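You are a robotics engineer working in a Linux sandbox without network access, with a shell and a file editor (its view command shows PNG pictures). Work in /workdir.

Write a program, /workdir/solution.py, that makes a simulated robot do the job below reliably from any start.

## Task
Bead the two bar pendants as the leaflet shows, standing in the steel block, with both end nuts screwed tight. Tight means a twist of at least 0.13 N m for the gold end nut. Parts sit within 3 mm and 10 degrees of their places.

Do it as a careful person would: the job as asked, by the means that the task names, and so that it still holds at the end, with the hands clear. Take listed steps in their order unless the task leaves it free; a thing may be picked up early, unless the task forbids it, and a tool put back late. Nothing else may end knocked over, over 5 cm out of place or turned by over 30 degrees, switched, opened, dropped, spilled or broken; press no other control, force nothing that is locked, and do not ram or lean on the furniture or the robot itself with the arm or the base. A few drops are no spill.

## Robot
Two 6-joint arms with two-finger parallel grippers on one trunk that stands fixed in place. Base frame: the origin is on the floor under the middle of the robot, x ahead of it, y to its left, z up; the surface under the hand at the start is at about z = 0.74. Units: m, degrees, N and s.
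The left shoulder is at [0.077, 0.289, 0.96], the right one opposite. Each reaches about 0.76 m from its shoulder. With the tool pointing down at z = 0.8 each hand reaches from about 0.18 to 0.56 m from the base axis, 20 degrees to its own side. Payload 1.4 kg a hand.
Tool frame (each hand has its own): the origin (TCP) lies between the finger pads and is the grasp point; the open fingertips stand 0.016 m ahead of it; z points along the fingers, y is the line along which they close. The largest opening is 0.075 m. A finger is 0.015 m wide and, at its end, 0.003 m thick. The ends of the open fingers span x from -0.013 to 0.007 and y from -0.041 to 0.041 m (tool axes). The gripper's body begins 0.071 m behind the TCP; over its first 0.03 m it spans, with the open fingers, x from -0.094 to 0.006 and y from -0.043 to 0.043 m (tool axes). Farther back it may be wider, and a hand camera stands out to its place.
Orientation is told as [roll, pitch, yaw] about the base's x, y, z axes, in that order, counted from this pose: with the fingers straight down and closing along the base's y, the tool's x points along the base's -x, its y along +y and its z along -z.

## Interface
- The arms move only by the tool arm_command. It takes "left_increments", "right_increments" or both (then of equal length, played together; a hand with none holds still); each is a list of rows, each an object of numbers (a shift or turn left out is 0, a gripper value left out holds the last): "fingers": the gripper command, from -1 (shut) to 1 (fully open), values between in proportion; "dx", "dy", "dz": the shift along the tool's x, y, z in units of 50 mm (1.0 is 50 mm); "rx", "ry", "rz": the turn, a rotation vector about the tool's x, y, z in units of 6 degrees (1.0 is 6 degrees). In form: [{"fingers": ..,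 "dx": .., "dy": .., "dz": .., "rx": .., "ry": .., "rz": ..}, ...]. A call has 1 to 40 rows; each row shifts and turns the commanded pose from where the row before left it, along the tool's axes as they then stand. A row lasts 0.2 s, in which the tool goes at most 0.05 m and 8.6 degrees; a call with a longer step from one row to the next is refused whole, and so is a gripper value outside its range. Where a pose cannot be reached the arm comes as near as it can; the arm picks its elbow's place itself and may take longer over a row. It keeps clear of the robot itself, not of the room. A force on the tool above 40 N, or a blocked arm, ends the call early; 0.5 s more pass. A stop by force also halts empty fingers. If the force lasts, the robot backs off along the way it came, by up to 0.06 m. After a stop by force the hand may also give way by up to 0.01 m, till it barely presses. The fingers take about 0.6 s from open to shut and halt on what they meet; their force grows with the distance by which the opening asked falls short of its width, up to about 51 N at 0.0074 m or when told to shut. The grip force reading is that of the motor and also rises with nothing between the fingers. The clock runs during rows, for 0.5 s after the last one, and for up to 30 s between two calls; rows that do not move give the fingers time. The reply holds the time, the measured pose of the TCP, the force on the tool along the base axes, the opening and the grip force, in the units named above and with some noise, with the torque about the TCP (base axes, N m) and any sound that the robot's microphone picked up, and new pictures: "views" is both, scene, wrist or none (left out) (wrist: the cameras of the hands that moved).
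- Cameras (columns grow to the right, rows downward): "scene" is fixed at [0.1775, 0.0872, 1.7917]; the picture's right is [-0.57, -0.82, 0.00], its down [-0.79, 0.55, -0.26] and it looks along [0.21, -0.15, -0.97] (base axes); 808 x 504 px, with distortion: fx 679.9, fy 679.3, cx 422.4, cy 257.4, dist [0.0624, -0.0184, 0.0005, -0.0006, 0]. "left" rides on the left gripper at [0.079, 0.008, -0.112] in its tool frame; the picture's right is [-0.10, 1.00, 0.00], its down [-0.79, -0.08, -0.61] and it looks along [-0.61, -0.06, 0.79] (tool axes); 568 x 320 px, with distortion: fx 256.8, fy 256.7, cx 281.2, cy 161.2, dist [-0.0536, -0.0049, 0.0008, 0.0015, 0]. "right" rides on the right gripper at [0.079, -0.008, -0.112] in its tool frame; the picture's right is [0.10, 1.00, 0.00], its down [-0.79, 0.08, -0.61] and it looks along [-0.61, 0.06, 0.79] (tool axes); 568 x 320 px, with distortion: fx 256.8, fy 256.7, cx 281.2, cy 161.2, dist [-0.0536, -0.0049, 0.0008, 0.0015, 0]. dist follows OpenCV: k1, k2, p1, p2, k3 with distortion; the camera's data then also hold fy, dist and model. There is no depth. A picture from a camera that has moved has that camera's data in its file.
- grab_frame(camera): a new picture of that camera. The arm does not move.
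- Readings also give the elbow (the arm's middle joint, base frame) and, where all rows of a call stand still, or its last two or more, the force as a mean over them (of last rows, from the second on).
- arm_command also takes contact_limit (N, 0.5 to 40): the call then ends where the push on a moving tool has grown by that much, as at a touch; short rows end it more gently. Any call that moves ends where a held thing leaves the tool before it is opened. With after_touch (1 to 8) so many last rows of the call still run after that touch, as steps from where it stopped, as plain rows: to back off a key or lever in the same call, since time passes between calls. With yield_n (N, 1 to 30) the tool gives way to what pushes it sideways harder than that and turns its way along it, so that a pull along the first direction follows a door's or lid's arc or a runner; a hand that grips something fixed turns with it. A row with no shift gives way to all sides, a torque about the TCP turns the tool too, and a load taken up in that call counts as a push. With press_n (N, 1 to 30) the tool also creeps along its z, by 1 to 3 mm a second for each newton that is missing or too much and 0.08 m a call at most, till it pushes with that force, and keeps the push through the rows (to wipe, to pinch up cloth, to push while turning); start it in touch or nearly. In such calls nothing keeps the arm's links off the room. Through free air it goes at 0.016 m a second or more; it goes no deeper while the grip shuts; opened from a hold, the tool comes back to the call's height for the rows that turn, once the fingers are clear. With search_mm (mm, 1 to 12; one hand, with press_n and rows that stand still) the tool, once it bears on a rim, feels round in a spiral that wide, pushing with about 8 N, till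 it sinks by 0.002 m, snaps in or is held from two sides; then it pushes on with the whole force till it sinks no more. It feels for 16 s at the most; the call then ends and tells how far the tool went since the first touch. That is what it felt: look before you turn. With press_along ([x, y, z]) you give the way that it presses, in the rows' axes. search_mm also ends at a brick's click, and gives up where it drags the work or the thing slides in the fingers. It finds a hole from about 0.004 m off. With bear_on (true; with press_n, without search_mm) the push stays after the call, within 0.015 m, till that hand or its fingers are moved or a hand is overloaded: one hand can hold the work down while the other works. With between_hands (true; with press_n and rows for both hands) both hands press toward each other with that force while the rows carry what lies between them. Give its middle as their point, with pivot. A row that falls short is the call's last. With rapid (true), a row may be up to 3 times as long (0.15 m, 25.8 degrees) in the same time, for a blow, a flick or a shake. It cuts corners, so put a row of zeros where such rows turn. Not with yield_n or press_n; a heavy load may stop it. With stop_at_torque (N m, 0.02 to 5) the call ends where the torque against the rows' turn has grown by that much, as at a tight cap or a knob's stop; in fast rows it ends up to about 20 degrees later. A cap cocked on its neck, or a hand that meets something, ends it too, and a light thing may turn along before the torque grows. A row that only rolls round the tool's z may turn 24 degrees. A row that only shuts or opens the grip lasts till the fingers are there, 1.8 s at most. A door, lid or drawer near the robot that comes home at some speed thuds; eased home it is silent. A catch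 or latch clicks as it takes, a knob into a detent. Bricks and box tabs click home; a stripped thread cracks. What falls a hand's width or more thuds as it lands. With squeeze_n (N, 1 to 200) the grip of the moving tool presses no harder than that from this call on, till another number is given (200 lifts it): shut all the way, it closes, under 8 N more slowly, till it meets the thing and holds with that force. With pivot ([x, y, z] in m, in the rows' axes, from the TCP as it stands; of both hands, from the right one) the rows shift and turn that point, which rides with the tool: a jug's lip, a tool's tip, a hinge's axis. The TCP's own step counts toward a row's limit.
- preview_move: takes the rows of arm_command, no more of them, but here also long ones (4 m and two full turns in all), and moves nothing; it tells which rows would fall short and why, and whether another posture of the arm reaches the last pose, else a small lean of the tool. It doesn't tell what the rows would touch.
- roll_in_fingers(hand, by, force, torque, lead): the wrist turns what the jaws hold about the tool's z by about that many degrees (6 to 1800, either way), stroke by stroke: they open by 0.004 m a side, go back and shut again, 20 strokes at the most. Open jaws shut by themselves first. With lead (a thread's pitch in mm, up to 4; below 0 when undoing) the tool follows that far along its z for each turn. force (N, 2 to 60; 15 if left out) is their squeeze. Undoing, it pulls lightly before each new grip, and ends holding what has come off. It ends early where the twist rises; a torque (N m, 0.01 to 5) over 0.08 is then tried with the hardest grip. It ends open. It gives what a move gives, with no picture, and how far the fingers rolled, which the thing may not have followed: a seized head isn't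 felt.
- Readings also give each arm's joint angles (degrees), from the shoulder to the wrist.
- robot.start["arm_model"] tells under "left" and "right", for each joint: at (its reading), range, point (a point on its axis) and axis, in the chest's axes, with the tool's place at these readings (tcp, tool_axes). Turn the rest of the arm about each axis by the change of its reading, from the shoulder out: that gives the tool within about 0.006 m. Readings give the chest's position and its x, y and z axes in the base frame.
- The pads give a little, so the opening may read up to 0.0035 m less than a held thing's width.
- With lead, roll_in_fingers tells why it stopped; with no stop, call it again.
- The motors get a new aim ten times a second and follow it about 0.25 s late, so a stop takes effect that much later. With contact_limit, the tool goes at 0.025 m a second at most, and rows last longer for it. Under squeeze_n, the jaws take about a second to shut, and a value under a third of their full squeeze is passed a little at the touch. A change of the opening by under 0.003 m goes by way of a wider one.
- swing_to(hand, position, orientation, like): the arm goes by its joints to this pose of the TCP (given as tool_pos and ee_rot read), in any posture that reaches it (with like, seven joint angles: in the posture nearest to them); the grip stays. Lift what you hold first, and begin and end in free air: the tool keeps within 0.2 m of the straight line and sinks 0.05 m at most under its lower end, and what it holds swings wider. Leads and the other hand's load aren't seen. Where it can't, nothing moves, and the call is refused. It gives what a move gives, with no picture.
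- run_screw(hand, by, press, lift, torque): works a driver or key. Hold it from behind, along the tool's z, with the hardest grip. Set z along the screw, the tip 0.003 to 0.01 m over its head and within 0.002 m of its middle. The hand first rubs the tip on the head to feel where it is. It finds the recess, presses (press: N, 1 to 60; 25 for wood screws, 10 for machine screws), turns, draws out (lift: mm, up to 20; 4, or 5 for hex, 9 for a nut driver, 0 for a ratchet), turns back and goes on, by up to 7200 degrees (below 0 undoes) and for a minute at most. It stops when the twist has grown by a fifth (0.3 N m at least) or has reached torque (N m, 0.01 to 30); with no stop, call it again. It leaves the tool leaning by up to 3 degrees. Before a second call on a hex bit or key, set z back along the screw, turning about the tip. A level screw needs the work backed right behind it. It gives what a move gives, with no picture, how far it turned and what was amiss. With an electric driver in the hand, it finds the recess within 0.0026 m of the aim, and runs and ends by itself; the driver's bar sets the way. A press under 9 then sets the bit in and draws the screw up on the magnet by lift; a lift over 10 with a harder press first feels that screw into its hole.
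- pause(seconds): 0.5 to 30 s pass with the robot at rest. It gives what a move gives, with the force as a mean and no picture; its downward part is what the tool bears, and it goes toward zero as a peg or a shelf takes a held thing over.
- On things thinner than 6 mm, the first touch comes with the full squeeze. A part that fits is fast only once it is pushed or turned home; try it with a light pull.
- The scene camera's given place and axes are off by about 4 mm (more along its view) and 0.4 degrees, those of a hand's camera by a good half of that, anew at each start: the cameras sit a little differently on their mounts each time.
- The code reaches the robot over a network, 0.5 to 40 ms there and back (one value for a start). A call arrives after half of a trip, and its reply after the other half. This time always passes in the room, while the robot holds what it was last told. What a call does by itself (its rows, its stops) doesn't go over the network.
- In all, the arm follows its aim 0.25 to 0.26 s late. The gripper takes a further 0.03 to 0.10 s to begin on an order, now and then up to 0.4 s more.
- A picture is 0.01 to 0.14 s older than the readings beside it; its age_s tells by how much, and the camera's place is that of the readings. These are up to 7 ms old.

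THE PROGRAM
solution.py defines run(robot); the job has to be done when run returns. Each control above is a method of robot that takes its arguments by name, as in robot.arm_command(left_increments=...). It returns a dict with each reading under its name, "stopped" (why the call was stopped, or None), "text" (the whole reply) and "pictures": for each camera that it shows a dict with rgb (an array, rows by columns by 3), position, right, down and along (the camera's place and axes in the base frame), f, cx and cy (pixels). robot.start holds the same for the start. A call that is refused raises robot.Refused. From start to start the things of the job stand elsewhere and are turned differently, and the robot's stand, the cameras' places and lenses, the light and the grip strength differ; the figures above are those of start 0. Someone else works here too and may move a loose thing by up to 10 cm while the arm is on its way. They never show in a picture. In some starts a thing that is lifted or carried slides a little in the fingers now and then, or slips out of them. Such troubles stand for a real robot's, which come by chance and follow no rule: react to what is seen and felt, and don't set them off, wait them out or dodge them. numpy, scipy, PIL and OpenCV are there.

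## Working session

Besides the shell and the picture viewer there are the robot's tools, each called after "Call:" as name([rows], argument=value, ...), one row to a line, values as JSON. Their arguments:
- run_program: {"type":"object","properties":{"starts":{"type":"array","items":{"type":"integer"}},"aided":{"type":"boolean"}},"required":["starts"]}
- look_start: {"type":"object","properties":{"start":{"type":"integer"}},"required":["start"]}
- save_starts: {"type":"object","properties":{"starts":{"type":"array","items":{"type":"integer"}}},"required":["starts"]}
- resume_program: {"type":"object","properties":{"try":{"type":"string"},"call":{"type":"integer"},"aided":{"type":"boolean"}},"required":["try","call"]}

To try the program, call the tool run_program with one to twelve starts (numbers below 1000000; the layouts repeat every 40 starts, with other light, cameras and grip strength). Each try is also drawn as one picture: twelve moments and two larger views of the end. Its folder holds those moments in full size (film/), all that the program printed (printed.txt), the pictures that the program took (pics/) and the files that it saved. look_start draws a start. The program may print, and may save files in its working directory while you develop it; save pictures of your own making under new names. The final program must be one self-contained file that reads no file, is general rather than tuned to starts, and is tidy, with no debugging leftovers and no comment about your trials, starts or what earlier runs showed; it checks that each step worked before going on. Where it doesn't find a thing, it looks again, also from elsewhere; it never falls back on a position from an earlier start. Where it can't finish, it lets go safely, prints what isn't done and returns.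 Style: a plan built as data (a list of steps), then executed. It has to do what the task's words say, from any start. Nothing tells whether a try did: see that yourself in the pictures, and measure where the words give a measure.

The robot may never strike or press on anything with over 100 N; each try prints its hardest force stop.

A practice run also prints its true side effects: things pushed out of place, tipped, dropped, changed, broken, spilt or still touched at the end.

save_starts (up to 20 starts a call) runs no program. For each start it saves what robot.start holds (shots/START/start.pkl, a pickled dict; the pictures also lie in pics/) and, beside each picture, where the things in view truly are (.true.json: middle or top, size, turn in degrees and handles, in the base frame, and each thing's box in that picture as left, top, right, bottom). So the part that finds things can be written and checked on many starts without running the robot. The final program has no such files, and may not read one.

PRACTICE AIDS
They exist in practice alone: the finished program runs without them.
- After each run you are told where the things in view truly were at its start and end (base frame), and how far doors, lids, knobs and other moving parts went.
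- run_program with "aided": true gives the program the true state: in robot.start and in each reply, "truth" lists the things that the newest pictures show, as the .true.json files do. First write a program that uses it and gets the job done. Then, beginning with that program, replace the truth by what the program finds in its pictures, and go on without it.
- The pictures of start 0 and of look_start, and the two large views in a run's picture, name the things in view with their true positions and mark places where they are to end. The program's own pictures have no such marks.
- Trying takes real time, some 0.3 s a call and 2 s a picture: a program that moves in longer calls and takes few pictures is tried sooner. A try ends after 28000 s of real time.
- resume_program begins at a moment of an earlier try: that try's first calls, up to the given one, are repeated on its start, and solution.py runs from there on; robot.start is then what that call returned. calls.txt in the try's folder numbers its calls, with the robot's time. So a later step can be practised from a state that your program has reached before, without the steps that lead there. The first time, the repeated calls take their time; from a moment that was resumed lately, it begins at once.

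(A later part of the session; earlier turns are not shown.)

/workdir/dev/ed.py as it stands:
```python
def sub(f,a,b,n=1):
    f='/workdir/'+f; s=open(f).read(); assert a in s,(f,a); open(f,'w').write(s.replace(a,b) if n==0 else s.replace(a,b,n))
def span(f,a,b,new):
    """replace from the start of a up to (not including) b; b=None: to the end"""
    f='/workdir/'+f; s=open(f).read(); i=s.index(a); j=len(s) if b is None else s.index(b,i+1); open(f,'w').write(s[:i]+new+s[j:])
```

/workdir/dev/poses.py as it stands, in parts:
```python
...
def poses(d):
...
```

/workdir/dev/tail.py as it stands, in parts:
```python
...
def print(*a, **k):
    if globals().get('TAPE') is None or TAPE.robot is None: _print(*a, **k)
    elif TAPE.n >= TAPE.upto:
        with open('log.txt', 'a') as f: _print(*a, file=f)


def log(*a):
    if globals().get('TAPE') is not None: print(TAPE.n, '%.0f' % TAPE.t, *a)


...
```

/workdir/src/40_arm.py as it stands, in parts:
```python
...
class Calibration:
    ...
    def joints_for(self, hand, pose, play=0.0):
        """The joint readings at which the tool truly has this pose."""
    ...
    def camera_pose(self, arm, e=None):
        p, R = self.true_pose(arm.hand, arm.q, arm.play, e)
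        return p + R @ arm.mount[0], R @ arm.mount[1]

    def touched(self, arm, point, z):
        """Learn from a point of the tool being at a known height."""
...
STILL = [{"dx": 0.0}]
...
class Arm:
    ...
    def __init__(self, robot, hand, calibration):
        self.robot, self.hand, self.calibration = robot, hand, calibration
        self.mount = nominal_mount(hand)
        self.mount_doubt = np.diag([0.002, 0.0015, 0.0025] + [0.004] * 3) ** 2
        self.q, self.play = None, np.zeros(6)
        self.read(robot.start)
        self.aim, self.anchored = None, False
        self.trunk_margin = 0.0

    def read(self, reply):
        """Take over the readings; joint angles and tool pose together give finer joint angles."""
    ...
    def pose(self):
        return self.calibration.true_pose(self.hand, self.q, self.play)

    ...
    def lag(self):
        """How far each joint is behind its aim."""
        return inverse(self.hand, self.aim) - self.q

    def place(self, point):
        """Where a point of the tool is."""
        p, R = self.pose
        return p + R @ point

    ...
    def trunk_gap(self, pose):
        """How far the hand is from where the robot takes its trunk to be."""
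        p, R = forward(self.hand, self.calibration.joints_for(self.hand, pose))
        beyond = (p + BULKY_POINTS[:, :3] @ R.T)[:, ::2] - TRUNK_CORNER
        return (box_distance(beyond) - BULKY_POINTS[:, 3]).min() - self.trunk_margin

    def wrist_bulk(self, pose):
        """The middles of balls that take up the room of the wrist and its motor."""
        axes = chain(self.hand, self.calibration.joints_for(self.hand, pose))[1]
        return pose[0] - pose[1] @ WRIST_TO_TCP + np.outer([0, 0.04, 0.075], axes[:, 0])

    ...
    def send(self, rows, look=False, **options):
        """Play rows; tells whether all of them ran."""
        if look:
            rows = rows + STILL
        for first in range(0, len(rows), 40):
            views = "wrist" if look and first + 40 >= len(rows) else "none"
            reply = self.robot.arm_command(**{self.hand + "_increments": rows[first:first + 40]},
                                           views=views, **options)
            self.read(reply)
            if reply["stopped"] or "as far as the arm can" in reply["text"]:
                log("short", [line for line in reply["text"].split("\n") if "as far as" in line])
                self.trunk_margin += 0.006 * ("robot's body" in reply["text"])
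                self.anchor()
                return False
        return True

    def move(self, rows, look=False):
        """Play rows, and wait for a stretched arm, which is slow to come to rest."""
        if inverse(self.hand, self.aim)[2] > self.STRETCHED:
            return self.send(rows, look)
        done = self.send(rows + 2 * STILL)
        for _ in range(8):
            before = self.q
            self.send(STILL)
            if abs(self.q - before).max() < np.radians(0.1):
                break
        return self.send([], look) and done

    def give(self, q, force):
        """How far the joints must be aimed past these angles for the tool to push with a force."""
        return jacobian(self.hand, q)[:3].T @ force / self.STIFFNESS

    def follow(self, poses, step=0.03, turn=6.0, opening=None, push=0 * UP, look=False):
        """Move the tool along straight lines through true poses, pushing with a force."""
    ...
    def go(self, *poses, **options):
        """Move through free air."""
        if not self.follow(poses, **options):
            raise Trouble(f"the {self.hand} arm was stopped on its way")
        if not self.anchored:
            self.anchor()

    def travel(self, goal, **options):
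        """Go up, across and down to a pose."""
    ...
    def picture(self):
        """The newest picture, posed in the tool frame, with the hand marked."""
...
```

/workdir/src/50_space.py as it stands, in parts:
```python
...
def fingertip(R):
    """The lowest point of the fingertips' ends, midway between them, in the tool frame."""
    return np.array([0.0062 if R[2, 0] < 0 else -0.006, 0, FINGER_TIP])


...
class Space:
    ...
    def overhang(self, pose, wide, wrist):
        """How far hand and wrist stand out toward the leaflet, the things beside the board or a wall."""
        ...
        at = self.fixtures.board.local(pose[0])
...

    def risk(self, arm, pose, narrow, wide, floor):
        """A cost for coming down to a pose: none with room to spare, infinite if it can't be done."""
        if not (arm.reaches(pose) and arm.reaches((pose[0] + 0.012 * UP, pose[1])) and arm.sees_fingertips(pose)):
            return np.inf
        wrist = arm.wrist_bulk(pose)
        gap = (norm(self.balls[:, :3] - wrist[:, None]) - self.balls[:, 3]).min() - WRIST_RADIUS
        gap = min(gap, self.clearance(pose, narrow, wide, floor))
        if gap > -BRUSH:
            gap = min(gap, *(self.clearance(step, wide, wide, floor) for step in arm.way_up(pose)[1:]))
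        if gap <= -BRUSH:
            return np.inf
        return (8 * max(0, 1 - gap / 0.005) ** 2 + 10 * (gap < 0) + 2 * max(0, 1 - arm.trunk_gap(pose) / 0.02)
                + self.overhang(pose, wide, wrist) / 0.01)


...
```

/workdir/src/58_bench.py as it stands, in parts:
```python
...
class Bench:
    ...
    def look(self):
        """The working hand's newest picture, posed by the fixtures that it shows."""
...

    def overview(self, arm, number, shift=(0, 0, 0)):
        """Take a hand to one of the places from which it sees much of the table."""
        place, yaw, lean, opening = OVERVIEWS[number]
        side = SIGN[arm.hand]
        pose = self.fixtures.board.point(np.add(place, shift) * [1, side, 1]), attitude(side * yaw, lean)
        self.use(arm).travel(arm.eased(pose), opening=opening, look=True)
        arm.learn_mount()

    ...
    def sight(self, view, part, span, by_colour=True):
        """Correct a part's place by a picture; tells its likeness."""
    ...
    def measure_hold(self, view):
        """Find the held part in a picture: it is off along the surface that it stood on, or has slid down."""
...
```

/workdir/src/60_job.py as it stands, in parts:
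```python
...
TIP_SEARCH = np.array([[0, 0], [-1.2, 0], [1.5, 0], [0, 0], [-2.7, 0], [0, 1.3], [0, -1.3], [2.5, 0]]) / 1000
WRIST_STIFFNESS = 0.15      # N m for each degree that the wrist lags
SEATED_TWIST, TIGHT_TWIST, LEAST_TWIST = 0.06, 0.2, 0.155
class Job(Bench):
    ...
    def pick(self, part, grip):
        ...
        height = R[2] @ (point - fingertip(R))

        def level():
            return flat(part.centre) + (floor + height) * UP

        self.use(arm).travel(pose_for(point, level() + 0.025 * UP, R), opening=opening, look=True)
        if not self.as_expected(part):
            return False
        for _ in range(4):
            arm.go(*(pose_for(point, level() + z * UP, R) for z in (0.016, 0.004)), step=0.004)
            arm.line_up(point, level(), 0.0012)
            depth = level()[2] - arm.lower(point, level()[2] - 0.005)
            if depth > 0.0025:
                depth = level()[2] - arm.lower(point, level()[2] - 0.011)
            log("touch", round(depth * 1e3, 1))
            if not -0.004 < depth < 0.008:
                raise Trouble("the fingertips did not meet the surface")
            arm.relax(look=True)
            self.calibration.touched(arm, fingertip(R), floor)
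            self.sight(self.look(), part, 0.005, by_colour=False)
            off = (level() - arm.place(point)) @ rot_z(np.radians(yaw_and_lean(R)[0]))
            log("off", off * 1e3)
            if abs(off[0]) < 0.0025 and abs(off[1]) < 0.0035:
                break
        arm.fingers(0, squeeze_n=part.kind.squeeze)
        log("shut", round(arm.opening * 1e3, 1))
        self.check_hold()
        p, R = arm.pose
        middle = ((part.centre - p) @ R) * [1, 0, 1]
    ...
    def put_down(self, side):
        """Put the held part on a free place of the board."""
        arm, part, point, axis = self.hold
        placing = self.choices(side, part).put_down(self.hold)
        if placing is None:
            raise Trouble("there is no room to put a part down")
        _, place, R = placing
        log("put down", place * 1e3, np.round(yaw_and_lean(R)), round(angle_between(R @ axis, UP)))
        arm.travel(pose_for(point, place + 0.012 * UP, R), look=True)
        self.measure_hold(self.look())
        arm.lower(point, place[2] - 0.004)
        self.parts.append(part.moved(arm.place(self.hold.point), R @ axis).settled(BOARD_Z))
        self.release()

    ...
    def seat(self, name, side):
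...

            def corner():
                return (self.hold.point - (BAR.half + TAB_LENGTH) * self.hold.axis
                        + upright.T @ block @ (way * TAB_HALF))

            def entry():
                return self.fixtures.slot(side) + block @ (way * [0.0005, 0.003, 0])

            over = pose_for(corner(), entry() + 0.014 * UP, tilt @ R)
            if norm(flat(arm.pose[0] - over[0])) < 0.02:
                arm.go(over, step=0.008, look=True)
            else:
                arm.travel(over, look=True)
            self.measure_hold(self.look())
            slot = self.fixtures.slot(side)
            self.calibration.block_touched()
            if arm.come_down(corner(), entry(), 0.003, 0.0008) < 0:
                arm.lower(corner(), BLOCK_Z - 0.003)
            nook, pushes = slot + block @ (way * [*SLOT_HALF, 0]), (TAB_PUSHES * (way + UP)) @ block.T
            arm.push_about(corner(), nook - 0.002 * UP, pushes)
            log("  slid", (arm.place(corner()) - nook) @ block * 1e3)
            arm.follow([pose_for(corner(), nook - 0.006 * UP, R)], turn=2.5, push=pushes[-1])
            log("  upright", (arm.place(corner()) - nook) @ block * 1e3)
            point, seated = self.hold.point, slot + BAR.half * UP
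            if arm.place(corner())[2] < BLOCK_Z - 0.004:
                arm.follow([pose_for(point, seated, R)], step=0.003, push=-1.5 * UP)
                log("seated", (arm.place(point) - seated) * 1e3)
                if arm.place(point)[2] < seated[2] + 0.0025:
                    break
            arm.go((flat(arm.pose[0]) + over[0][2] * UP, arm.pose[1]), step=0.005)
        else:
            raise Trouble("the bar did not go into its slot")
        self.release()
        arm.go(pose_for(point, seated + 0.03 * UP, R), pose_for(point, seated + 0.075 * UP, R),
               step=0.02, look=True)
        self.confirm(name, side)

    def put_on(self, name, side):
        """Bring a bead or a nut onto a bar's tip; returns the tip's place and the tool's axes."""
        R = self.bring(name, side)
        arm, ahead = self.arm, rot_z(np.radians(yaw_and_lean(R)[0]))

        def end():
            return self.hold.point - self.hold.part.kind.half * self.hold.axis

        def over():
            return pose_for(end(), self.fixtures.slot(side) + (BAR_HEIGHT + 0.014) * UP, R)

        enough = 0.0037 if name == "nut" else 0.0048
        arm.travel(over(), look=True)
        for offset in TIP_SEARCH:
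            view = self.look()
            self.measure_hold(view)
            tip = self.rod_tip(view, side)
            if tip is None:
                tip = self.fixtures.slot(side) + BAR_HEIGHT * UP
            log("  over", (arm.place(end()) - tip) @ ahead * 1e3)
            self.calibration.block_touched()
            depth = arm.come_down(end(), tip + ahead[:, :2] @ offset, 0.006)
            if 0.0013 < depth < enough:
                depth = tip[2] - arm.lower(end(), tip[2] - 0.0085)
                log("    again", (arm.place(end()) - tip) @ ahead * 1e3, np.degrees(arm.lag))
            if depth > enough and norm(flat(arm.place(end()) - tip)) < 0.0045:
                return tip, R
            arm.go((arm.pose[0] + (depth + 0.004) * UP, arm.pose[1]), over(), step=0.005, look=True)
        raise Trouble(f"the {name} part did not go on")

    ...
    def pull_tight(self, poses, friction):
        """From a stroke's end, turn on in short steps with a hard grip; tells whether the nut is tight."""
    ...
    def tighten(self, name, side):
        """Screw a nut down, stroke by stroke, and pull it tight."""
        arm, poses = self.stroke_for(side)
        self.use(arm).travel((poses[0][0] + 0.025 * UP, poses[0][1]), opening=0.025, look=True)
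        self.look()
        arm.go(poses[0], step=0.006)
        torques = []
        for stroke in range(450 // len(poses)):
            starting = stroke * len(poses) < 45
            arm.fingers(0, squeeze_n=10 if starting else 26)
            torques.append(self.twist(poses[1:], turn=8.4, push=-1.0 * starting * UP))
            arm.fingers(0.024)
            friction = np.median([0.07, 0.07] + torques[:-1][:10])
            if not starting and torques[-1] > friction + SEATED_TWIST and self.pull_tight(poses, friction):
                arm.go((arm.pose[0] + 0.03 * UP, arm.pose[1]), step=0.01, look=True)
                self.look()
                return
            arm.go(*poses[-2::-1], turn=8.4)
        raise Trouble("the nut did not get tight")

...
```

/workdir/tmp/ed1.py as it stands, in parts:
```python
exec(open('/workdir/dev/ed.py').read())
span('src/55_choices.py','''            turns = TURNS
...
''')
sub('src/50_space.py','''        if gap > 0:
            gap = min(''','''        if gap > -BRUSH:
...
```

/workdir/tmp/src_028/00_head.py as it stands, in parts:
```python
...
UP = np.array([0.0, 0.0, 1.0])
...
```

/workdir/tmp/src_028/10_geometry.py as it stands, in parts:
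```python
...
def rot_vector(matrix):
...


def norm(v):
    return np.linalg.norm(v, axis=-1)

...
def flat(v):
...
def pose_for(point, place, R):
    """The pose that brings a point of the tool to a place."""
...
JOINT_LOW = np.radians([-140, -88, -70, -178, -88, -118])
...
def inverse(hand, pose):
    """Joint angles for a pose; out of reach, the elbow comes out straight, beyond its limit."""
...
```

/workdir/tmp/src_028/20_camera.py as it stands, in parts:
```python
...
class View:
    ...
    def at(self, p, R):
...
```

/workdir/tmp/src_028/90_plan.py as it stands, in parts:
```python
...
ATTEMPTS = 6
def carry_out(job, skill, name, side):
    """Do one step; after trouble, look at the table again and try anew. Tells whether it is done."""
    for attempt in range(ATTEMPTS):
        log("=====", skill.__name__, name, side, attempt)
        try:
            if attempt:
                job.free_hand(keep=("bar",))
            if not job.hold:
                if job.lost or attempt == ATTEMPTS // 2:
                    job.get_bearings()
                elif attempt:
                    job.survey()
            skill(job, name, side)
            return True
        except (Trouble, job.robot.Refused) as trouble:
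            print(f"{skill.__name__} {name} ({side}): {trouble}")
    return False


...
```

```bash
cd /workdir && cat runs/029_start*/log.txt | grep -E " touch " | awk '{printf "%d\n", ($4<0?$4-0.5:$4+0.5)}' | sort -n | uniq -c | tr '\n' ';'; echo; cat runs/029_start*/log.txt | grep -E "^[0-9]+ [0-9]+ off " | tr -d '[]' | awk '{printf "%d\n", ($6<0?$6-0.5:$6+0.5)}' | sort -n | uniq -c | tr '\n' ';'; echo; cat runs/029_start*/log.txt | grep -E "^[0-9]+ [0-9]+ +over " | tr -d '[]' | awk '{d=sqrt($4^2+$5^2); printf "%d\n", d+0.5}' | sort -n | uniq -c | tr '\n' ';'; echo;  cat runs/029_start*/log.txt | grep -E "^[0-9]+ [0-9]+ +over " | tr -d '[]' | awk '{printf "%d\n", $6+0.5}' | sort -n | uniq -c | tr '\n' ';'; echo; grep -h -E " look " runs/029_start*/log.txt | awk '{print $5}' | sort | uniq -c
```

```text
      1 -2;     16 -1;     74 0;     95 1;      8 2;      2 3;      2 4;
      1 -5;      2 -1;     97 0;     93 1;      3 2;      2 3;
      7 0;     33 1;     43 2;     24 3;      9 4;      2 5;      1 6;      1 17;
      1 -3;      1 6;      1 7;      2 8;      1 9;      2 10;      5 11;      9 12;     23 13;     27 14;     22 15;      9 16;      8 17;      1 19;      1 20;      2 21;      1 22;      1 23;      1 25;      1 27;      1 28;
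     14 False
   1506 True
```

```bash
cd /workdir && cat > tmp/q.py <<'E'
exec(open('/workdir/dev/lib.py').read())
T=pickle.load(open('/workdir/runs/029_start121/tape.pkl','rb'))
for i in range(59,96):
    n,k,r=T[i]; h='right'
    rows=k.get(h+'_increments',[])
    t=[t for t in r.get('truth') or [] if 'red' in t['name']]
    print(i,'%.1f'%r['t'],len(rows),np.array(r[h+'_tool_pos'])*1e3,np.delete(r[h+'_joint angles'],2),np.array(r[h+'_force']).round(0),np.array(t[0]['centre'])*1e3 if t else '')
E
python3 tmp/q.py | cut -c1-200; cat tmp/i1.txt tmp/i2.txt
```

```text
59 143.0 7 [484.6 -91.6 865. ] [27.2 43.2 70.8 51.1 99.8 26.6] [-4. -2. -1.] [618. -90. 746.]
60 147.3 14 [617.4 -88.6 788.9] [21.3 78.1 23.5 52.5 93.4  5.9] [ 3.  1. -0.] [618. -90. 746.]
61 148.0 1 [617.  -88.7 788.4] [21.3 78.1 23.6 52.5 93.4  5.9] [3. 2. 0.] [618. -90. 746.]
62 148.7 1 [615.3 -89.4 785.9] [21.3 78.1 24.  52.6 93.4  5.9] [ 3.  2. -0.] [618. -90. 746.]
63 149.4 1 [615.3 -89.4 785.8] [21.3 78.1 24.1 52.6 93.4  5.9] [3. 1. 0.] [618. -90. 746.]
64 150.2 1 [615.2 -89.4 785.8] [21.3 78.1 24.1 52.6 93.4  5.9] [3. 1. 0.] [618. -90. 746.]
65 153.3 11 [609.7 -92.3 762.1] [21.1 73.  39.9 41.  92.9  5.3] [-7. -3.  1.] [618. -90. 746.]
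66 154.1 1 [609.8 -92.3 762.1] [21.1 73.  39.9 41.  92.9  5.3] [-8. -3.  2.] [618. -90. 746.]
67 155.4 4 [617.3 -90.2 765.7] [21.2 73.  39.7 39.4 93.3  5.3] [-3. -1.  0.] [618. -90. 746.]
68 156.1 1 [617.4 -90.2 765.9] [21.2 72.9 39.7 39.4 93.3  5.3] [-2. -1. -0.] [618. -90. 746.]
69 157.5 4 [615.3 -91.1 764.8] [21.2 72.8 40.  39.6 93.7  5.3] [-0. -1.  0.] [618. -90. 746.]
70 158.2 1 [615.4 -91.1 764.8] [21.2 72.8 40.  39.6 93.7  5.3] [-2. -1.  0.] [618. -90. 746.]
71 159.5 4 [617.8 -89.8 766.2] [21.3 72.9 39.7 39.3 93.6  5.3] [-2. -0. -0.] [618. -90. 746.]
72 160.2 1 [617.8 -89.8 766.2] [21.3 72.9 39.7 39.3 93.6  5.3] [-2. -1. -0.] [618. -90. 746.]
73 161.6 4 [615.5 -90.4 766.7] [21.3 72.8 39.6 40.  93.6  5.3] [-0.  1. -0.] [618. -90. 746.]
74 162.3 1 [615.5 -90.4 766.7] [21.3 72.8 39.6 40.  93.6  5.3] [-1. -1.  1.] [618. -90. 746.]
75 163.6 4 [617.5 -90.  766.4] [21.3 73.  39.4 39.7 93.6  5.3] [-2. -0.  0.] [618. -90. 746.]
76 164.4 1 [617.5 -90.  766.5] [21.3 73.  39.4 39.7 93.6  5.3] [-1. -0. -0.] [618. -90. 746.]
77 166.3 7 [614.8 -91.2 756.5] [21.2 74.1 39.1 39.7 93.6  5.3] [-2. -0.  1.] [618. -90. 746.]
78 167.0 1 [614.7 -91.3 756.4] [21.2 74.2 39.1 39.7 93.6  5.3] [-2. -2.  1.] [618. -90. 746.]
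79 168.2 3 [615.2 -91.2 757.2] [21.2 74.3 38.7 40.  93.6  5.3] [-0. -1.  0.] [618. -90. 746.]
80 168.9 1 [615.2 -91.2 757.2] [21.2 74.3 38.7 40.  93.6  5.3] [-1. -0. -0.] [618. -90. 746.]
81 169.6 1 [615.2 -91.2 757.2] [21.2 74.3 38.7 40.  93.6  5.3] [-2.  0.  1.] [618. -90. 746.]
82 171.7 2 [615.  -91.  757.2] [21.2 74.2 38.9 39.9 93.6  5.3] [ 0. -1.  1.] [618. -89. 746.]
83 173.7 7 [615.2 -92.  773.5] [21.1 73.5 36.4 43.4 93.6  5.3] [ 2.  0. -1.] [616. -90. 761.]
84 174.4 1 [615.2 -92.  773.5] [21.1 73.5 36.4 43.4 93.6  5.3] [ 3.  2. -1.] [616. -90. 761.]
85 175.1 1 [615.2 -92.  773.6] [21.1 73.5 36.4 43.4 93.6  5.3] [ 2.  0. -1.] [616. -90. 762.]
86 178.7 14 [475.5 -25.8 861.3] [33.3 42.4 74.  40.5 89.9  0.7] [-4. -3. -1.] [472. -23. 841.]
87 180.1 2 [490.7 -16.3 868. ] [33.3 42.5 73.5 36.8 89.9  0.7] [ 1. -0.  1.] [494.  -9. 856.]
88 180.8 1 [490.3 -16.4 868.3] [33.3 42.4 73.5 36.9 89.9  0.8] [ 4.  1. -0.] [493.  -9. 856.]
89 181.8 2 [489.6 -18.  867.1] [33.2 42.5 73.4 37.3 89.9  0.7] [ 0. -0.  0.] [492. -10. 855.]
90 182.7 2 [491.  -17.5 867.7] [33.2 42.5 73.4 37.  90.   0.7] [ 2. -0.  0.] [494.  -9. 856.]
91 183.6 2 [490.4 -18.8 867.6] [33.2 42.5 73.4 37.2 90.2  0.8] [ 0. -0. -0.] [493. -10. 855.]
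92 184.6 2 [491.  -18.  867.7] [33.2 42.5 73.4 37.  90.1  0.8] [ 0.  0. -1.] [494. -10. 856.]
93 186.1 4 [490.  -18.3 861. ] [33.2 43.3 73.4 37.  90.1  0.7] [-3. -3.  0.] [493. -10. 849.]
94 187.0 2 [488.8 -19.4 855. ] [33.2 44.  73.4 37.1 90.2  0.8] [-0. -1.  1.] [491. -11. 843.]
95 188.8 6 [489.  -17.  833.2] [33.4 45.5 75.9 32.8 90.1  0.8] [-0. -0.  1.] [493. -10. 821.]
```

```bash
cd /workdir && cat > tmp/q.py <<'E'
import glob,re,numpy as np
np.set_printoptions(precision=2,suppress=True,linewidth=200)
R=[]
for d in sorted(glob.glob('/workdir/runs/029*')):
    L=open(d+'/log.txt').read().split('\n')
    for a,b in zip(L,L[1:]):
        if ' over [' in a and 'line up' in b:
            o=np.array(re.findall(r'\[(.*?)\]',a)[0].split(),float); l=np.array(re.findall(r'\[(.*?)\]',b)[1].split(),float)
            R.append((d[-3:],a.split()[0],o,l))
for r in R:
    if abs(r[2][2]-14)>5 or abs(r[3][1:3]).max()>1.0: print(*r)
print(len(R),np.percentile(abs(np.array([r[3] for r in R])),[50,90,97],axis=0))
E
python3 tmp/q.py; cat tmp/i1.txt tmp/i2.txt
```

```text
121 86 [-17.21   0.49  -3.7 ] [ 0.01  1.13 -1.99 -0.06  0.23  0.11]
121 163 [-0.62 -0.78 19.46] [-0.12  0.15 -0.23 -0.03  0.27  0.32]
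121 230 [-0.75 -1.52 23.31] [-0.1   0.51 -0.16 -0.18  0.07 -0.02]
121 249 [-0.51 -0.68  6.34] [ 0.24 -1.12 -0.26  0.32 -0.34 -0.21]
121 260 [-1.52 -0.25  8.47] [ 0.22 -1.24  0.37 -0.6  -0.39  0.01]
121 282 [ 0.6  -2.78 22.12] [-0.06 -0.5   1.65 -1.4   0.21 -0.21]
121 309 [-0.15  0.96 24.94] [-0.22  1.01 -0.71  0.13  0.18  0.45]
121 322 [-0.5 -1.1 12.6] [-0.19 -1.23  0.09  0.06  0.16  0.15]
121 367 [-0.32 -2.11 14.92] [ 0.36  1.34 -0.73  0.33 -0.45 -0.48]
122 92 [-0.44  2.46 15.16] [-0.22  1.17 -0.18  0.2   0.24 -0.13]
122 222 [-2.29 -1.3  13.63] [ 0.26  1.04  0.02 -0.26 -0.31 -0.37]
124 63 [-1.92  0.24 16.39] [-0.23  1.31  0.06 -0.43  0.2   0.09]
124 128 [-1.39  2.2  17.38] [-0.35  1.05  0.52 -0.58  0.39  0.38]
124 148 [-2.07 -0.29 13.76] [-0.17  1.01 -0.   -0.24  0.18  0.21]
125 88 [-1.98  1.86 20.82] [-0.38  0.29 -0.26 -0.18  0.12 -0.06]
125 105 [-0.19  1.29 10.64] [-0.29 -1.88  0.87 -0.13  0.52 -0.2 ]
133 110 [-1.42  0.15 14.91] [ 0.23  1.06  0.15 -0.25 -0.7  -0.58]
133 266 [-1.42  0.7  13.29] [ 0.2   1.03 -0.07 -0.15 -0.12 -0.17]
133 320 [-2.29  0.66 15.64] [ 0.24  1.41 -0.26 -0.16 -0.21  0.22]
134 81 [-1.44  0.65 14.53] [-0.1   1.1   0.01 -0.17  0.05  0.08]
134 263 [-3.1   1.3  14.15] [ 0.12  1.15 -0.13 -0.1  -0.59 -0.32]
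140 91 [ 0.5  -0.67 11.08] [ 0.24 -1.21  0.74 -0.54 -0.41 -0.21]
140 178 [-0.03 -0.19 16.93] [ 0.14  0.77  1.09 -1.08 -0.27 -0.42]
140 283 [-0.08 -0.38 16.5 ] [-0.04  1.05  0.49 -0.68  0.6   0.28]
145 109 [-2.64 -1.34 15.28] [-0.3   1.07  0.21 -0.61  0.68  0.45]
145 138 [ 0.19  1.19 17.34] [-0.35  0.59  1.46 -1.35  0.22  0.22]
145 186 [-2.4  -0.79 15.6 ] [ 0.04  1.17  0.02 -0.22  0.34  0.28]
145 231 [-2.12  3.89  7.11] [-0.15  0.68 -0.31  0.32  0.19  0.38]
145 236 [-2.11  0.19 10.6 ] [-0.33 -1.18 -0.34  0.    0.34  0.27]
145 265 [-3.46  0.9  15.31] [-0.05  1.34 -0.24 -0.04  0.21  0.32]
145 423 [-1.54 -0.08 15.23] [ 0.04  1.21 -0.03  0.07 -0.35 -0.36]
167 103 [-2.62 -0.87 13.  ] [-0.13  1.13 -0.48  0.06  0.27  0.16]
167 204 [-2.78  0.88 13.83] [-0.01  1.18 -0.03 -0.27 -0.22  0.08]
171 97 [ 3.62  2.71 27.64] [-0.02 -0.23  0.83 -0.77  0.11  0.02]
171 127 [ 0.47  1.43 20.82] [ 0.13  0.21 -0.11 -0.11  0.13  0.04]
171 154 [ 0.23  0.51 19.62] [-0.18 -0.17  0.25 -0.49 -0.07  0.06]
171 184 [-0.13  2.59 26.51] [-0.21  0.27  0.98 -0.84  0.1   0.18]
171 212 [-1.57  0.19 12.68] [ 0.07  1.01 -0.19  0.15  0.29  0.31]
178 69 [ 0.22  2.2  15.72] [-0.12  1.03  0.38 -0.25  0.07  0.11]
178 118 [-3.51 -2.99  7.55] [-0.04 -1.41  0.6  -0.62  0.31  0.42]
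120 [[0.14 0.83 0.36 0.35 0.22 0.21]
 [0.26 1.17 0.79 0.71 0.42 0.41]
 [0.35 1.34 1.03 0.93 0.6  0.48]]
```

```bash
cd /workdir && for d in runs/029_*; do grep -B1 -E "^[0-9]+ [0-9]+ +over " $d/log.txt | grep " rod " | tr -d '[]' | awk -v d=${d#runs/029_start} '$7<0.45 || ($4^2+$5^2)>4 {print d,$0}'; done; for d in runs/029_*; do grep -E "^[0-9]+ [0-9]+ +(again|down) " $d/log.txt | tr -d '[]' | awk -v d=${d#runs/029_start} '$3=="again" {print d,$1,$4,$5,$6}'; done | tr '\n' ';' ; cat tmp/i1.txt tmp/i2.txt
```

```text
121 86 179 rod  0. -0.  0. -0.0
121 196 362 rod  0.05 -0.56  0.   0.42
121 249 429 rod -3.62  2.93  0.   0.36
121 260 442 rod -0.96  0.94  0.   0.44
121 282 478 rod  0.25 -0.92  0.   0.32
121 406 681 rod -0.03  0.92  0.   0.33
122 243 540 rod 0.38 1.47 0.   0.3
124 249 500 rod  0.39 -0.58  0.   0.3
125 262 512 rod -1.18 -0.93  0.   0.24
133 320 671 rod -0.66 -0.75  0.   0.25
133 405 908 rod 0.74 0.12 0.   0.43
134 263 565 rod 0.53 1.32 0.   0.41
140 86 194 rod -1.61  1.76  0.   0.62
140 311 674 rod -1.19 -1.05  0.   0.33
145 291 534 rod 0.59 0.97 0.   0.24
167 292 591 rod -0.64 -1.    0.   0.25
171 154 314 rod  1.4  -1.92  0.   0.59
171 283 520 rod 0.53 1.15 0.   0.23
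178 304 570 rod -0.58 -2.    0.   0.3
121 94 -1.93 -0.31 -9.2;121 179 -2.51 0.23 -8.39;121 257 -4.58 0.26 -11.49;121 334 -3.48 0.28 -9.38;121 388 -2.57 -0.46 -10.09;122 80 -3.49 0.4 -11.15;122 98 -1.88 0.61 -8.93;122 151 -3.4 -0.73 -10.12;124 68 -3.9 0.31 -11.53;124 87 -3.72 0.21 -12.59;124 115 -1.72 0.32 -7.53;124 136 -3.43 0.07 -8.11;124 154 -1.89 0.89 -8.11;124 173 -3.52 -0.46 -10.19;124 194 -1.33 0.41 -7.4;124 228 -0.81 0.19 -7.46;125 74 -1.32 0.45 -7.11;125 154 -1.9 -0.24 -8.13;125 246 -2.18 -0.06 -8.86;133 79 -2.97 -0.28 -10.05;133 97 -3.75 0.29 -8.85;133 115 -2.82 -0.36 -7.34;133 200 -2.01 0.05 -9.08;133 236 -3.07 -0.98 -10.1;134 89 -2.38 -0.52 -10.93;134 184 -2.35 0.2 -8.82;134 220 -1.98 0.49 -8.33;134 240 -2.02 0.31 -8.65;140 71 -2.65 -0.66 -9.6;140 90 0.82 -0.02 -3.12;140 95 -0.71 -0.76 -3.57;140 183 -2.11 -0.78 -8.9;145 76 -3.8 -0.22 -11.51;145 116 -3.58 -0.36 -12.03;145 195 -3.33 -0.26 -9.38;145 241 -0.98 0.15 -2.51;145 253 -2.55 0.65 -9.07;145 273 -2.22 -0.11 -9.77;167 71 -3.01 -0.78 -8.25;167 88 -3.33 0.2 -9.27;167 160 -3.16 -0.23 -11.04;167 186 -2.69 0.01 -11.28;167 276 -2.86 -0.24 -8.21;171 80 -3.28 -1.18 -10.23;171 137 -1.83 0.28 -8.35;171 166 -1.44 0.69 -5.98;171 194 -2.77 0.07 -13.67;178 237 -1.65 0.2 -7.56;
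```

```bash
cd /workdir && cat dev/nuts.py | cut -c1-220; python3 dev/nuts.py 029 2>&1 | cut -c1-260 | head -70
```

```text
"""nuts.py RUN: each stroke: wrist lag, moment, true turn of the nut"""
exec(open('/workdir/dev/lib.py').read())
import re
for d in sorted(glob.glob('/workdir/runs/'+sys.argv[1]+'*')):
    T=pickle.load(open(d+'/tape.pkl','rb'))
    for l in open(d+'/log.txt'):
        w=l.split()
        if '===== tighten' in l: side=w[5]; _print('\n'+d[-3:],w[0],side,end=': ')
        if ' squeeze ' in l: _print('| S%s %sN'%(w[3],w[4]),end=' ')
        if ' pulled ' in l: _print('=',w[3],end=' ')
        if ' turned ' in l:
            n=int(w[0]); lag=float(re.findall(r'\[(.*?)\]',l)[0].split()[5])
            def nut(n):
                c=[x for x in T[n][2].get('truth') or [] if 'nut' in x['name'] and x['centre'][2]>.83]
                b=[x for x in T[n][2].get('truth') or [] if 'block' in x['name']]
                if not c: return None
                return max(c,key=lambda x:x['centre'][1]*SIGN[side])
            a,b=nut(n-1),nut(n)
            _print('%.1f'%-lag+('(%d)'%((a['yaw']-b['yaw']+90)%360-90) if a and b else ''),end=' ')

121 414 left: 0.5(100) 0.3(100) 0.8(98) 0.3(99) 0.6(100) 0.5(100) 0.2(100) 0.3(101) 0.4(100) 0.5(100) 0.5(99) 0.4(100) 0.7(100) 0.8(100) 0.5(100) 0.6(100) 0.5(99) 0.3(100) 0.6(100) 0.7(99) 0.6(100) 0.9(89) | S44 44.5N 1.0(7) 1.2(8) 1.2(7) 1.4(8) 1.4(8) 1.8(7) 
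121 541 right: 0.8(160) 0.5(159) 0.9(159) 0.6(160) 0.6(160) 0.1(160) 0.5(160) 0.4(160) 0.3(160) 0.6(160) 0.6(160) 0.3(160) 0.3(160) 1.1(131) | S44 44.9N 1.1(7) 1.4(7) 1.6(8) 1.3(4) 1.7(1) 1.9(6) = 0.212 
122 253 left: 0.4(177) 0.5(179) 0.5(179) 0.7(179) 0.5(179) 0.3(180) 0.5(180) 0.4(180) 0.5(180) 0.7(180) 0.5(180) 0.7(180) 0.9(29) | S44 40.5N 1.1(7) 1.4(7) 1.0(2) 1.1(0) 1.4(2) 1.9(7) = 0.214 
122 339 right: 0.4(181) 0.3(181) 0.3(181) 0.6(180) 0.4(181) 0.2(180) 0.3(180) 0.5(180) 0.5(181) 0.5(181) 0.5(181) 0.6(180) 0.9(39) | S44 41.4N 1.1(7) 1.2(7) 1.4(7) 1.5(7) 2.0(8) = 0.239 
124 257 left: 0.6(179) 0.7(179) 0.4(179) 0.4(180) 0.6(180) 0.3(180) 0.6(179) 0.4(180) 0.2(180) 0.5(180) 0.5(179) 0.7(179) 0.8(32) 0.6(5) 0.7(4) 0.8(4) 0.6(3) 0.6(3) 
124 331 left: 0.7(3) 0.6(2) 0.7(3) 0.8(3) 0.7(4) 0.7(3) 1.0(3) 0.9(3) 0.8(3) 0.8(3) 1.0(4) 1.1(4) | S44 39.7N 1.1(3) 1.4(1) 1.8(4) 1.8(6) 1.6(1) 1.1(0) 1.2(0) 1.9(2) | S50 50.8N 1.8(6) 2.2(8) = 0.234 
124 436 right: 0.3(180) 0.6(180) 0.5(180) 0.2(181) 0.5(180) 0.8(180) 0.4(180) 0.4(180) 0.7(180) 0.5(180) 0.6(181) 0.7(180) 0.6(47) 0.8(5) 1.1(4) | S44 39.6N 1.1(4) 1.4(1) 1.7(5) 1.3(7) 1.8(7) = 0.2 
125 269 left: 0.5(178) 0.5(178) 0.6(179) 0.1(180) 0.5(180) 0.4(180) 0.3(180) 0.4(180) 0.7(179) 0.7(179) 0.3(180) 0.9(179) | S44 44.7N 0.8(7) 0.9(8) 1.3(8) 1.1(8) 1.5(7) 1.4(8) 1.4(8) 1.6(7) | S50 44.3N 1.3(6) 1.2(0) 1.2(0) 1.9(2) = 0.215 
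125 367 right: 0.5(177) 0.5(180) 0.3(180) 0.4(180) 0.6(180) 0.4(180) 0.5(180) 0.5(180) 0.3(180) 0.6(180) 0.4(180) 0.7(180) 0.8(50) 1.1(11) | S44 43.9N 1.2(7) 1.5(7) 1.7(7) 1.8(6) = 0.204 
133 329 left: 0.6(180) 0.4(180) 0.3(180) 0.6(180) 0.1(180) 0.4(180) 0.4(180) 0.3(180) 0.7(180) 0.1(180) 0.5(180) 1.1(179) | S44 39.8N 1.0(7) 1.2(8) 1.0(8) 1.2(7) 1.6(8) 1.8(7) = 0.208 
133 417 right: 0.4(179) 0.5(180) 0.6(180) 0.6(180) 0.4(180) 0.6(180) 0.1(181) 0.4(180) 0.5(180) 0.5(180) 0.3(180) 0.3(180) 1.2(59) | S44 40.7N 1.4(6) 1.3(8) 1.7(7) 1.9(8) = 0.22 
134 271 left: 0.4(179) 0.5(178) 0.6(180) 0.7(180) 0.5(180) 0.6(180) 0.6(180) 0.7(180) 0.5(180) 0.6(180) 0.7(180) 0.9(179) 0.7(36) 0.8(5) 0.9(4) 0.7(4) 0.7(4) 0.9(3) 
134 345 left: 0.6(3) 0.8(2) 0.9(5) 0.6(5) 0.9(5) 1.0(5) 1.2(5) | S44 45.3N 1.6(7) 2.0(7) 1.9(8) 2.3(7) = 0.237 
134 422 right: 0.5(179) 0.3(180) 0.4(180) 0.3(180) 0.4(180) 0.3(180) 0.3(180) 0.5(180) 0.3(180) 0.5(180) 0.3(180) 0.4(180) 0.7(52) 0.6(5) 0.7(4) 0.9(4) | S44 40.7N 1.3(6) 1.8(2) = 0.208 
140 320 left: 0.3(177) 0.4(179) 0.6(180) 0.5(180) 0.5(180) 0.4(180) 0.6(180) 0.3(180) 0.2(181) 0.3(180) -0.0(180) 0.5(181) 1.2(46) | S44 43.5N 1.3(5) 1.7(5) 1.4(7) 2.0(6) = 0.241 
145 301 left: 0.3(180) 0.5(179) 0.4(179) 0.7(180) 0.5(180) 0.2(181) 0.7(180) 0.6(180) 0.5(180) 0.4(180) 0.4(180) 1.3(179) | S44 41.4N 1.1(7) 1.1(8) 1.2(7) 1.4(8) 1.3(4) 1.4(4) 1.4(6) 1.7(6) | S50 51.9N 2.0(6) = 0.222 
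145 430 right: 0.3(180) 0.2(180) 0.5(180) 0.6(180) 0.7(180) 0.7(180) 0.6(180) 0.4(180) 0.6(180) 0.2(180) 0.6(181) 0.9(180) | S44 40.4N 0.8(7) 0.6(8) 0.8(8) 0.8(7) 1.1(8) 1.4(7) 1.4(8) 1.3(8) | S50 51.8N 1.6(6) 1.6(8) 1.6(8) 1.9(7) = 0.219 
167 304 left: 0.4(179) 0.2(178) 0.2(180) 0.4(180) 0.4(180) 0.3(180) 0.5(179) 0.6(180) 0.4(180) 0.7(180) 0.3(180) 1.0(179) | S44 42.4N 0.8(7) 1.1(8) 1.4(7) 0.9(9) 1.4(7) 1.3(8) 1.7(7) 1.7(8) | S50 46.1N 1.6(7) 1.9(7) = 0.226 
167 396 right: 0.7(179) 0.3(180) 0.2(180) 0.7(180) 0.6(180) 0.4(180) 0.6(179) 0.4(180) 0.3(181) 0.4(180) 0.5(180) 0.7(179) 1.1(57) | S44 40.9N 1.3(7) 1.3(8) 1.9(7) = 0.215 
171 290 left: 0.4(180) 0.5(180) 0.6(180) 0.4(181) 0.4(180) 0.5(180) 0.2(180) 0.3(180) 0.4(180) 0.2(180) 0.4(181) 0.9(180) | S44 41.5N 1.2(7) 1.3(8) 1.3(8) 1.3(8) 1.4(7) 1.7(8) 1.8(7) = 0.206 
171 509 right: 0.3(179) 0.3(178) 0.4(180) 0.4(180) 0.3(180) 0.4(180) 0.7(180) 0.3(180) 0.2(180) 0.3(180) 0.5(180) 0.7(180) 1.1(55) | S44 40.4N 1.4(6) 1.3(4) 1.3(0) 1.5(2) 1.8(7) = 0.209 
178 312 left: 0.4(120) 0.5(120) 0.4(121) 0.5(120) 0.6(120) 0.5(120) 0.6(120) 0.6(120) 0.5(120) 0.5(120) 0.7(120) 0.5(120) 0.2(120) 0.4(120) 0.6(120) 0.2(120) 0.8(119) 0.6(118) 1.2(49) | S44 41.6N 1.2(6) 1.6(7) 1.8(7) 2.0(7) = 0.235 
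178 418 right: 0.5(177) 0.5(179) 0.5(180) 0.3(180) 0.5(180) 0.5(180) 0.5(180) 0.2(180) 0.5(180) 0.4(180) 0.5(180) 0.8(180) 1.1(65) | S44 41.1N 1.4(7) 1.7(7) 1.9(8) = 0.215 
```

```bash
cd /workdir && ls -la tmp/insp_*; pgrep -fa insp.py; cp -r src tmp/src_029
```

```text
(no output)
```

```bash
cd /workdir; ps -o pid,etime,time,rss,pcpu -p 9441,9443; nproc; env | grep -i -E "thread|omp"
```

```text
  PID     ELAPSED     TIME   RSS %CPU
 9441       02:32 00:02:27 371992 96.2
 9443       02:32 00:02:27 273504 96.2
2
```

```bash
cd /workdir && cat > tmp/e1.py <<'E'
exec(open('/workdir/dev/ed.py').read())
# settle
span('src/40_arm.py','    def move(self, rows','    def give(','''    def move(self, rows, look=False):
        """Play rows, and wait for an elbow that is stretched or far behind, as it is slow to come to rest."""
        stretched = min(self.q[2], inverse(self.hand, self.aim)[2]) < self.STRETCHED
        done = self.send(rows + 2 * stretched * STILL, look and not stretched)
        if not stretched and abs(self.lag[2]) < 1.7 * self.FRICTION[2]:
            return done
        for _ in range(8):
            before = self.q
            self.send(STILL)
            if abs(self.q - before).max() < np.radians(0.1):
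                break
        return self.send([], look) and done

''')
sub('src/40_arm.py','''                self.trunk_margin += 0.006 * ("robot's body" in reply["text"])
''','''                self.met_trunk = "robot's body" in reply["text"]
''')
sub('src/40_arm.py','''        self.trunk_margin = 0.0
''','''        self.trunk_margin, self.met_trunk = 0.0, False
''')
sub('src/40_arm.py','''        if not self.follow(poses, **options):
''','''        if not self.follow(poses, **options):
            self.trunk_margin += 0.004 * self.met_trunk
''')
sub('src/40_arm.py','''    def wrist_bulk(self, pose):''','''    def stretch(self, pose):
        """How near to straight the elbow is at a pose, from 0 when well bent to 1 at its limit."""
        elbow = self.calibration.joints_for(self.hand, pose)[2]
        return max(0, (elbow - self.STRETCHED) / (JOINT_LOW[2] - self.STRETCHED))

    def wrist_bulk(self, pose):''')
sub('src/50_space.py','''        return (8 * max(0, 1 - gap / 0.005) ** 2 + 10 * (gap < 0) + 2 * max(0, 1 - arm.trunk_gap(pose) / 0.02)
                + self.overhang(pose, wide, wrist) / 0.01)''','''        return (8 * max(0, 1 - gap / 0.005) ** 2 + 10 * (gap < 0) + 2 * max(0, 1 - arm.trunk_gap(pose) / 0.02)
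                + self.overhang(pose, wide, wrist) / 0.01 + 30 * arm.stretch(pose) ** 3)''')
# hover
sub('src/58_bench.py','''    def overview(self, arm,''','''    def hover(self, goal, **options):
        """Take the working hand to the pose that goal() gives, till a picture agrees; returns that picture."""
        arm = self.arm
        for _ in range(3):
            if norm(flat(arm.pose[0] - goal()[0])) < 0.02 and norm(arm.pose[1] - goal()[1]).max() < 0.25:
                arm.go(goal(), step=0.006, look=True, **options)
            else:
                arm.travel(goal(), look=True, **options)
            view = self.look()
            if norm(arm.pose[0] - goal()[0]) < 0.007:
                break
            log("AGAIN", (arm.pose[0] - goal()[0]) * 1e3)
        return view

    def overview(self, arm,''')
sub('src/60_job.py','''        arm.travel(pose_for(point, place + 0.012 * UP, R), look=True)
        self.measure_hold(self.look())
''','''        self.measure_hold(self.hover(lambda: pose_for(point, place + 0.012 * UP, R)))
''')
sub('src/60_job.py','''            over = pose_for(corner(), entry() + 0.014 * UP, tilt @ R)
            if norm(flat(arm.pose[0] - over[0])) < 0.02:
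                arm.go(over, step=0.008, look=True)
            else:
                arm.travel(over, look=True)
            self.measure_hold(self.look())
''','''            def over():
                return pose_for(corner(), entry() + 0.014 * UP, tilt @ R)

            self.measure_hold(self.hover(over))
''')
sub('src/60_job.py','over[0][2] * UP','over()[0][2] * UP')
sub('src/60_job.py','''        arm.travel(over(), look=True)
        for offset in TIP_SEARCH:
            view = self.look()
''','''        for offset in TIP_SEARCH:
            view = self.hover(over)
''')
sub('src/60_job.py','''arm.go((arm.pose[0] + (depth + 0.004) * UP, arm.pose[1]), over(), step=0.005, look=True)''','''arm.go((arm.pose[0] + (depth + 0.006) * UP, arm.pose[1]), step=0.005)''')
# pick
sub('src/60_job.py','''        for _ in range(4):
            arm.go(*(pose_for(point, level() + z''','''        for attempt in range(4):
            arm.go(*(pose_for(point, level() + z''')
sub('src/60_job.py','''            self.calibration.touched(arm, fingertip(R), floor)
            self.sight(self.look(), part, 0.005, by_colour=False)
''','''            view = self.look()
            log("seen at", round((arm.place(fingertip(R))[2] - floor) * 1e3, 1))
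            if attempt < 2 and arm.place(fingertip(R))[2] > floor + 0.003:
                continue
            self.calibration.touched(arm, fingertip(R), floor)
            self.sight(view.at(*self.calibration.camera_pose(arm)), part, 0.005, by_colour=False)
''')
# tighten
sub('src/60_job.py','''        torques = []
        for stroke in range(450 // len(poses)):
            starting = stroke * len(poses) < 45
''','''        torques, span = [], np.degrees(norm(rot_vector(poses[1][1] @ poses[0][1].T))) * (len(poses) - 1)
        for turns in np.arange(span, 360 * (THREAD_TURNS + 3), span) / 360:
            starting = turns < 1.1
''')
sub('src/60_job.py','''            if not starting and torques[-1] > friction + SEATED_TWIST and self.pull_tight(poses, friction):''','''            seated = turns > THREAD_TURNS or (not starting and torques[-1] > friction + SEATED_TWIST)
            if seated and self.pull_tight(poses, friction):''')
sub('src/60_job.py','''WRIST_STIFFNESS = ''','''THREAD_TURNS = 6.2
WRIST_STIFFNESS = ''')
sub('src/90_plan.py','''    for attempt in range(ATTEMPTS):''','''    for arm in job.arms.values():
        arm.trunk_margin = 0.0
    for attempt in range(ATTEMPTS):''')
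E
python3 tmp/e1.py; sleep 420; cat tmp/i1.txt tmp/i2.txt; ls -la tmp/insp_*
```

```text
-rw-r--r-- 1 agent agent 20375671 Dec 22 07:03 tmp/insp_028_start140.pkl
-rw-r--r-- 1 agent agent 15281989 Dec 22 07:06 tmp/insp_028_start145.pkl
-rw-r--r-- 1 agent agent 13826965 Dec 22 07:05 tmp/insp_028_start157.pkl
-rw-r--r-- 1 agent agent 23286505 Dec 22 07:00 tmp/insp_029_start140.pkl
-rw-r--r-- 1 agent agent 13099117 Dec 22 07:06 tmp/insp_029_start145.pkl
-rw-r--r-- 1 agent agent 26197247 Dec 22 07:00 tmp/insp_029_start171.pkl
```

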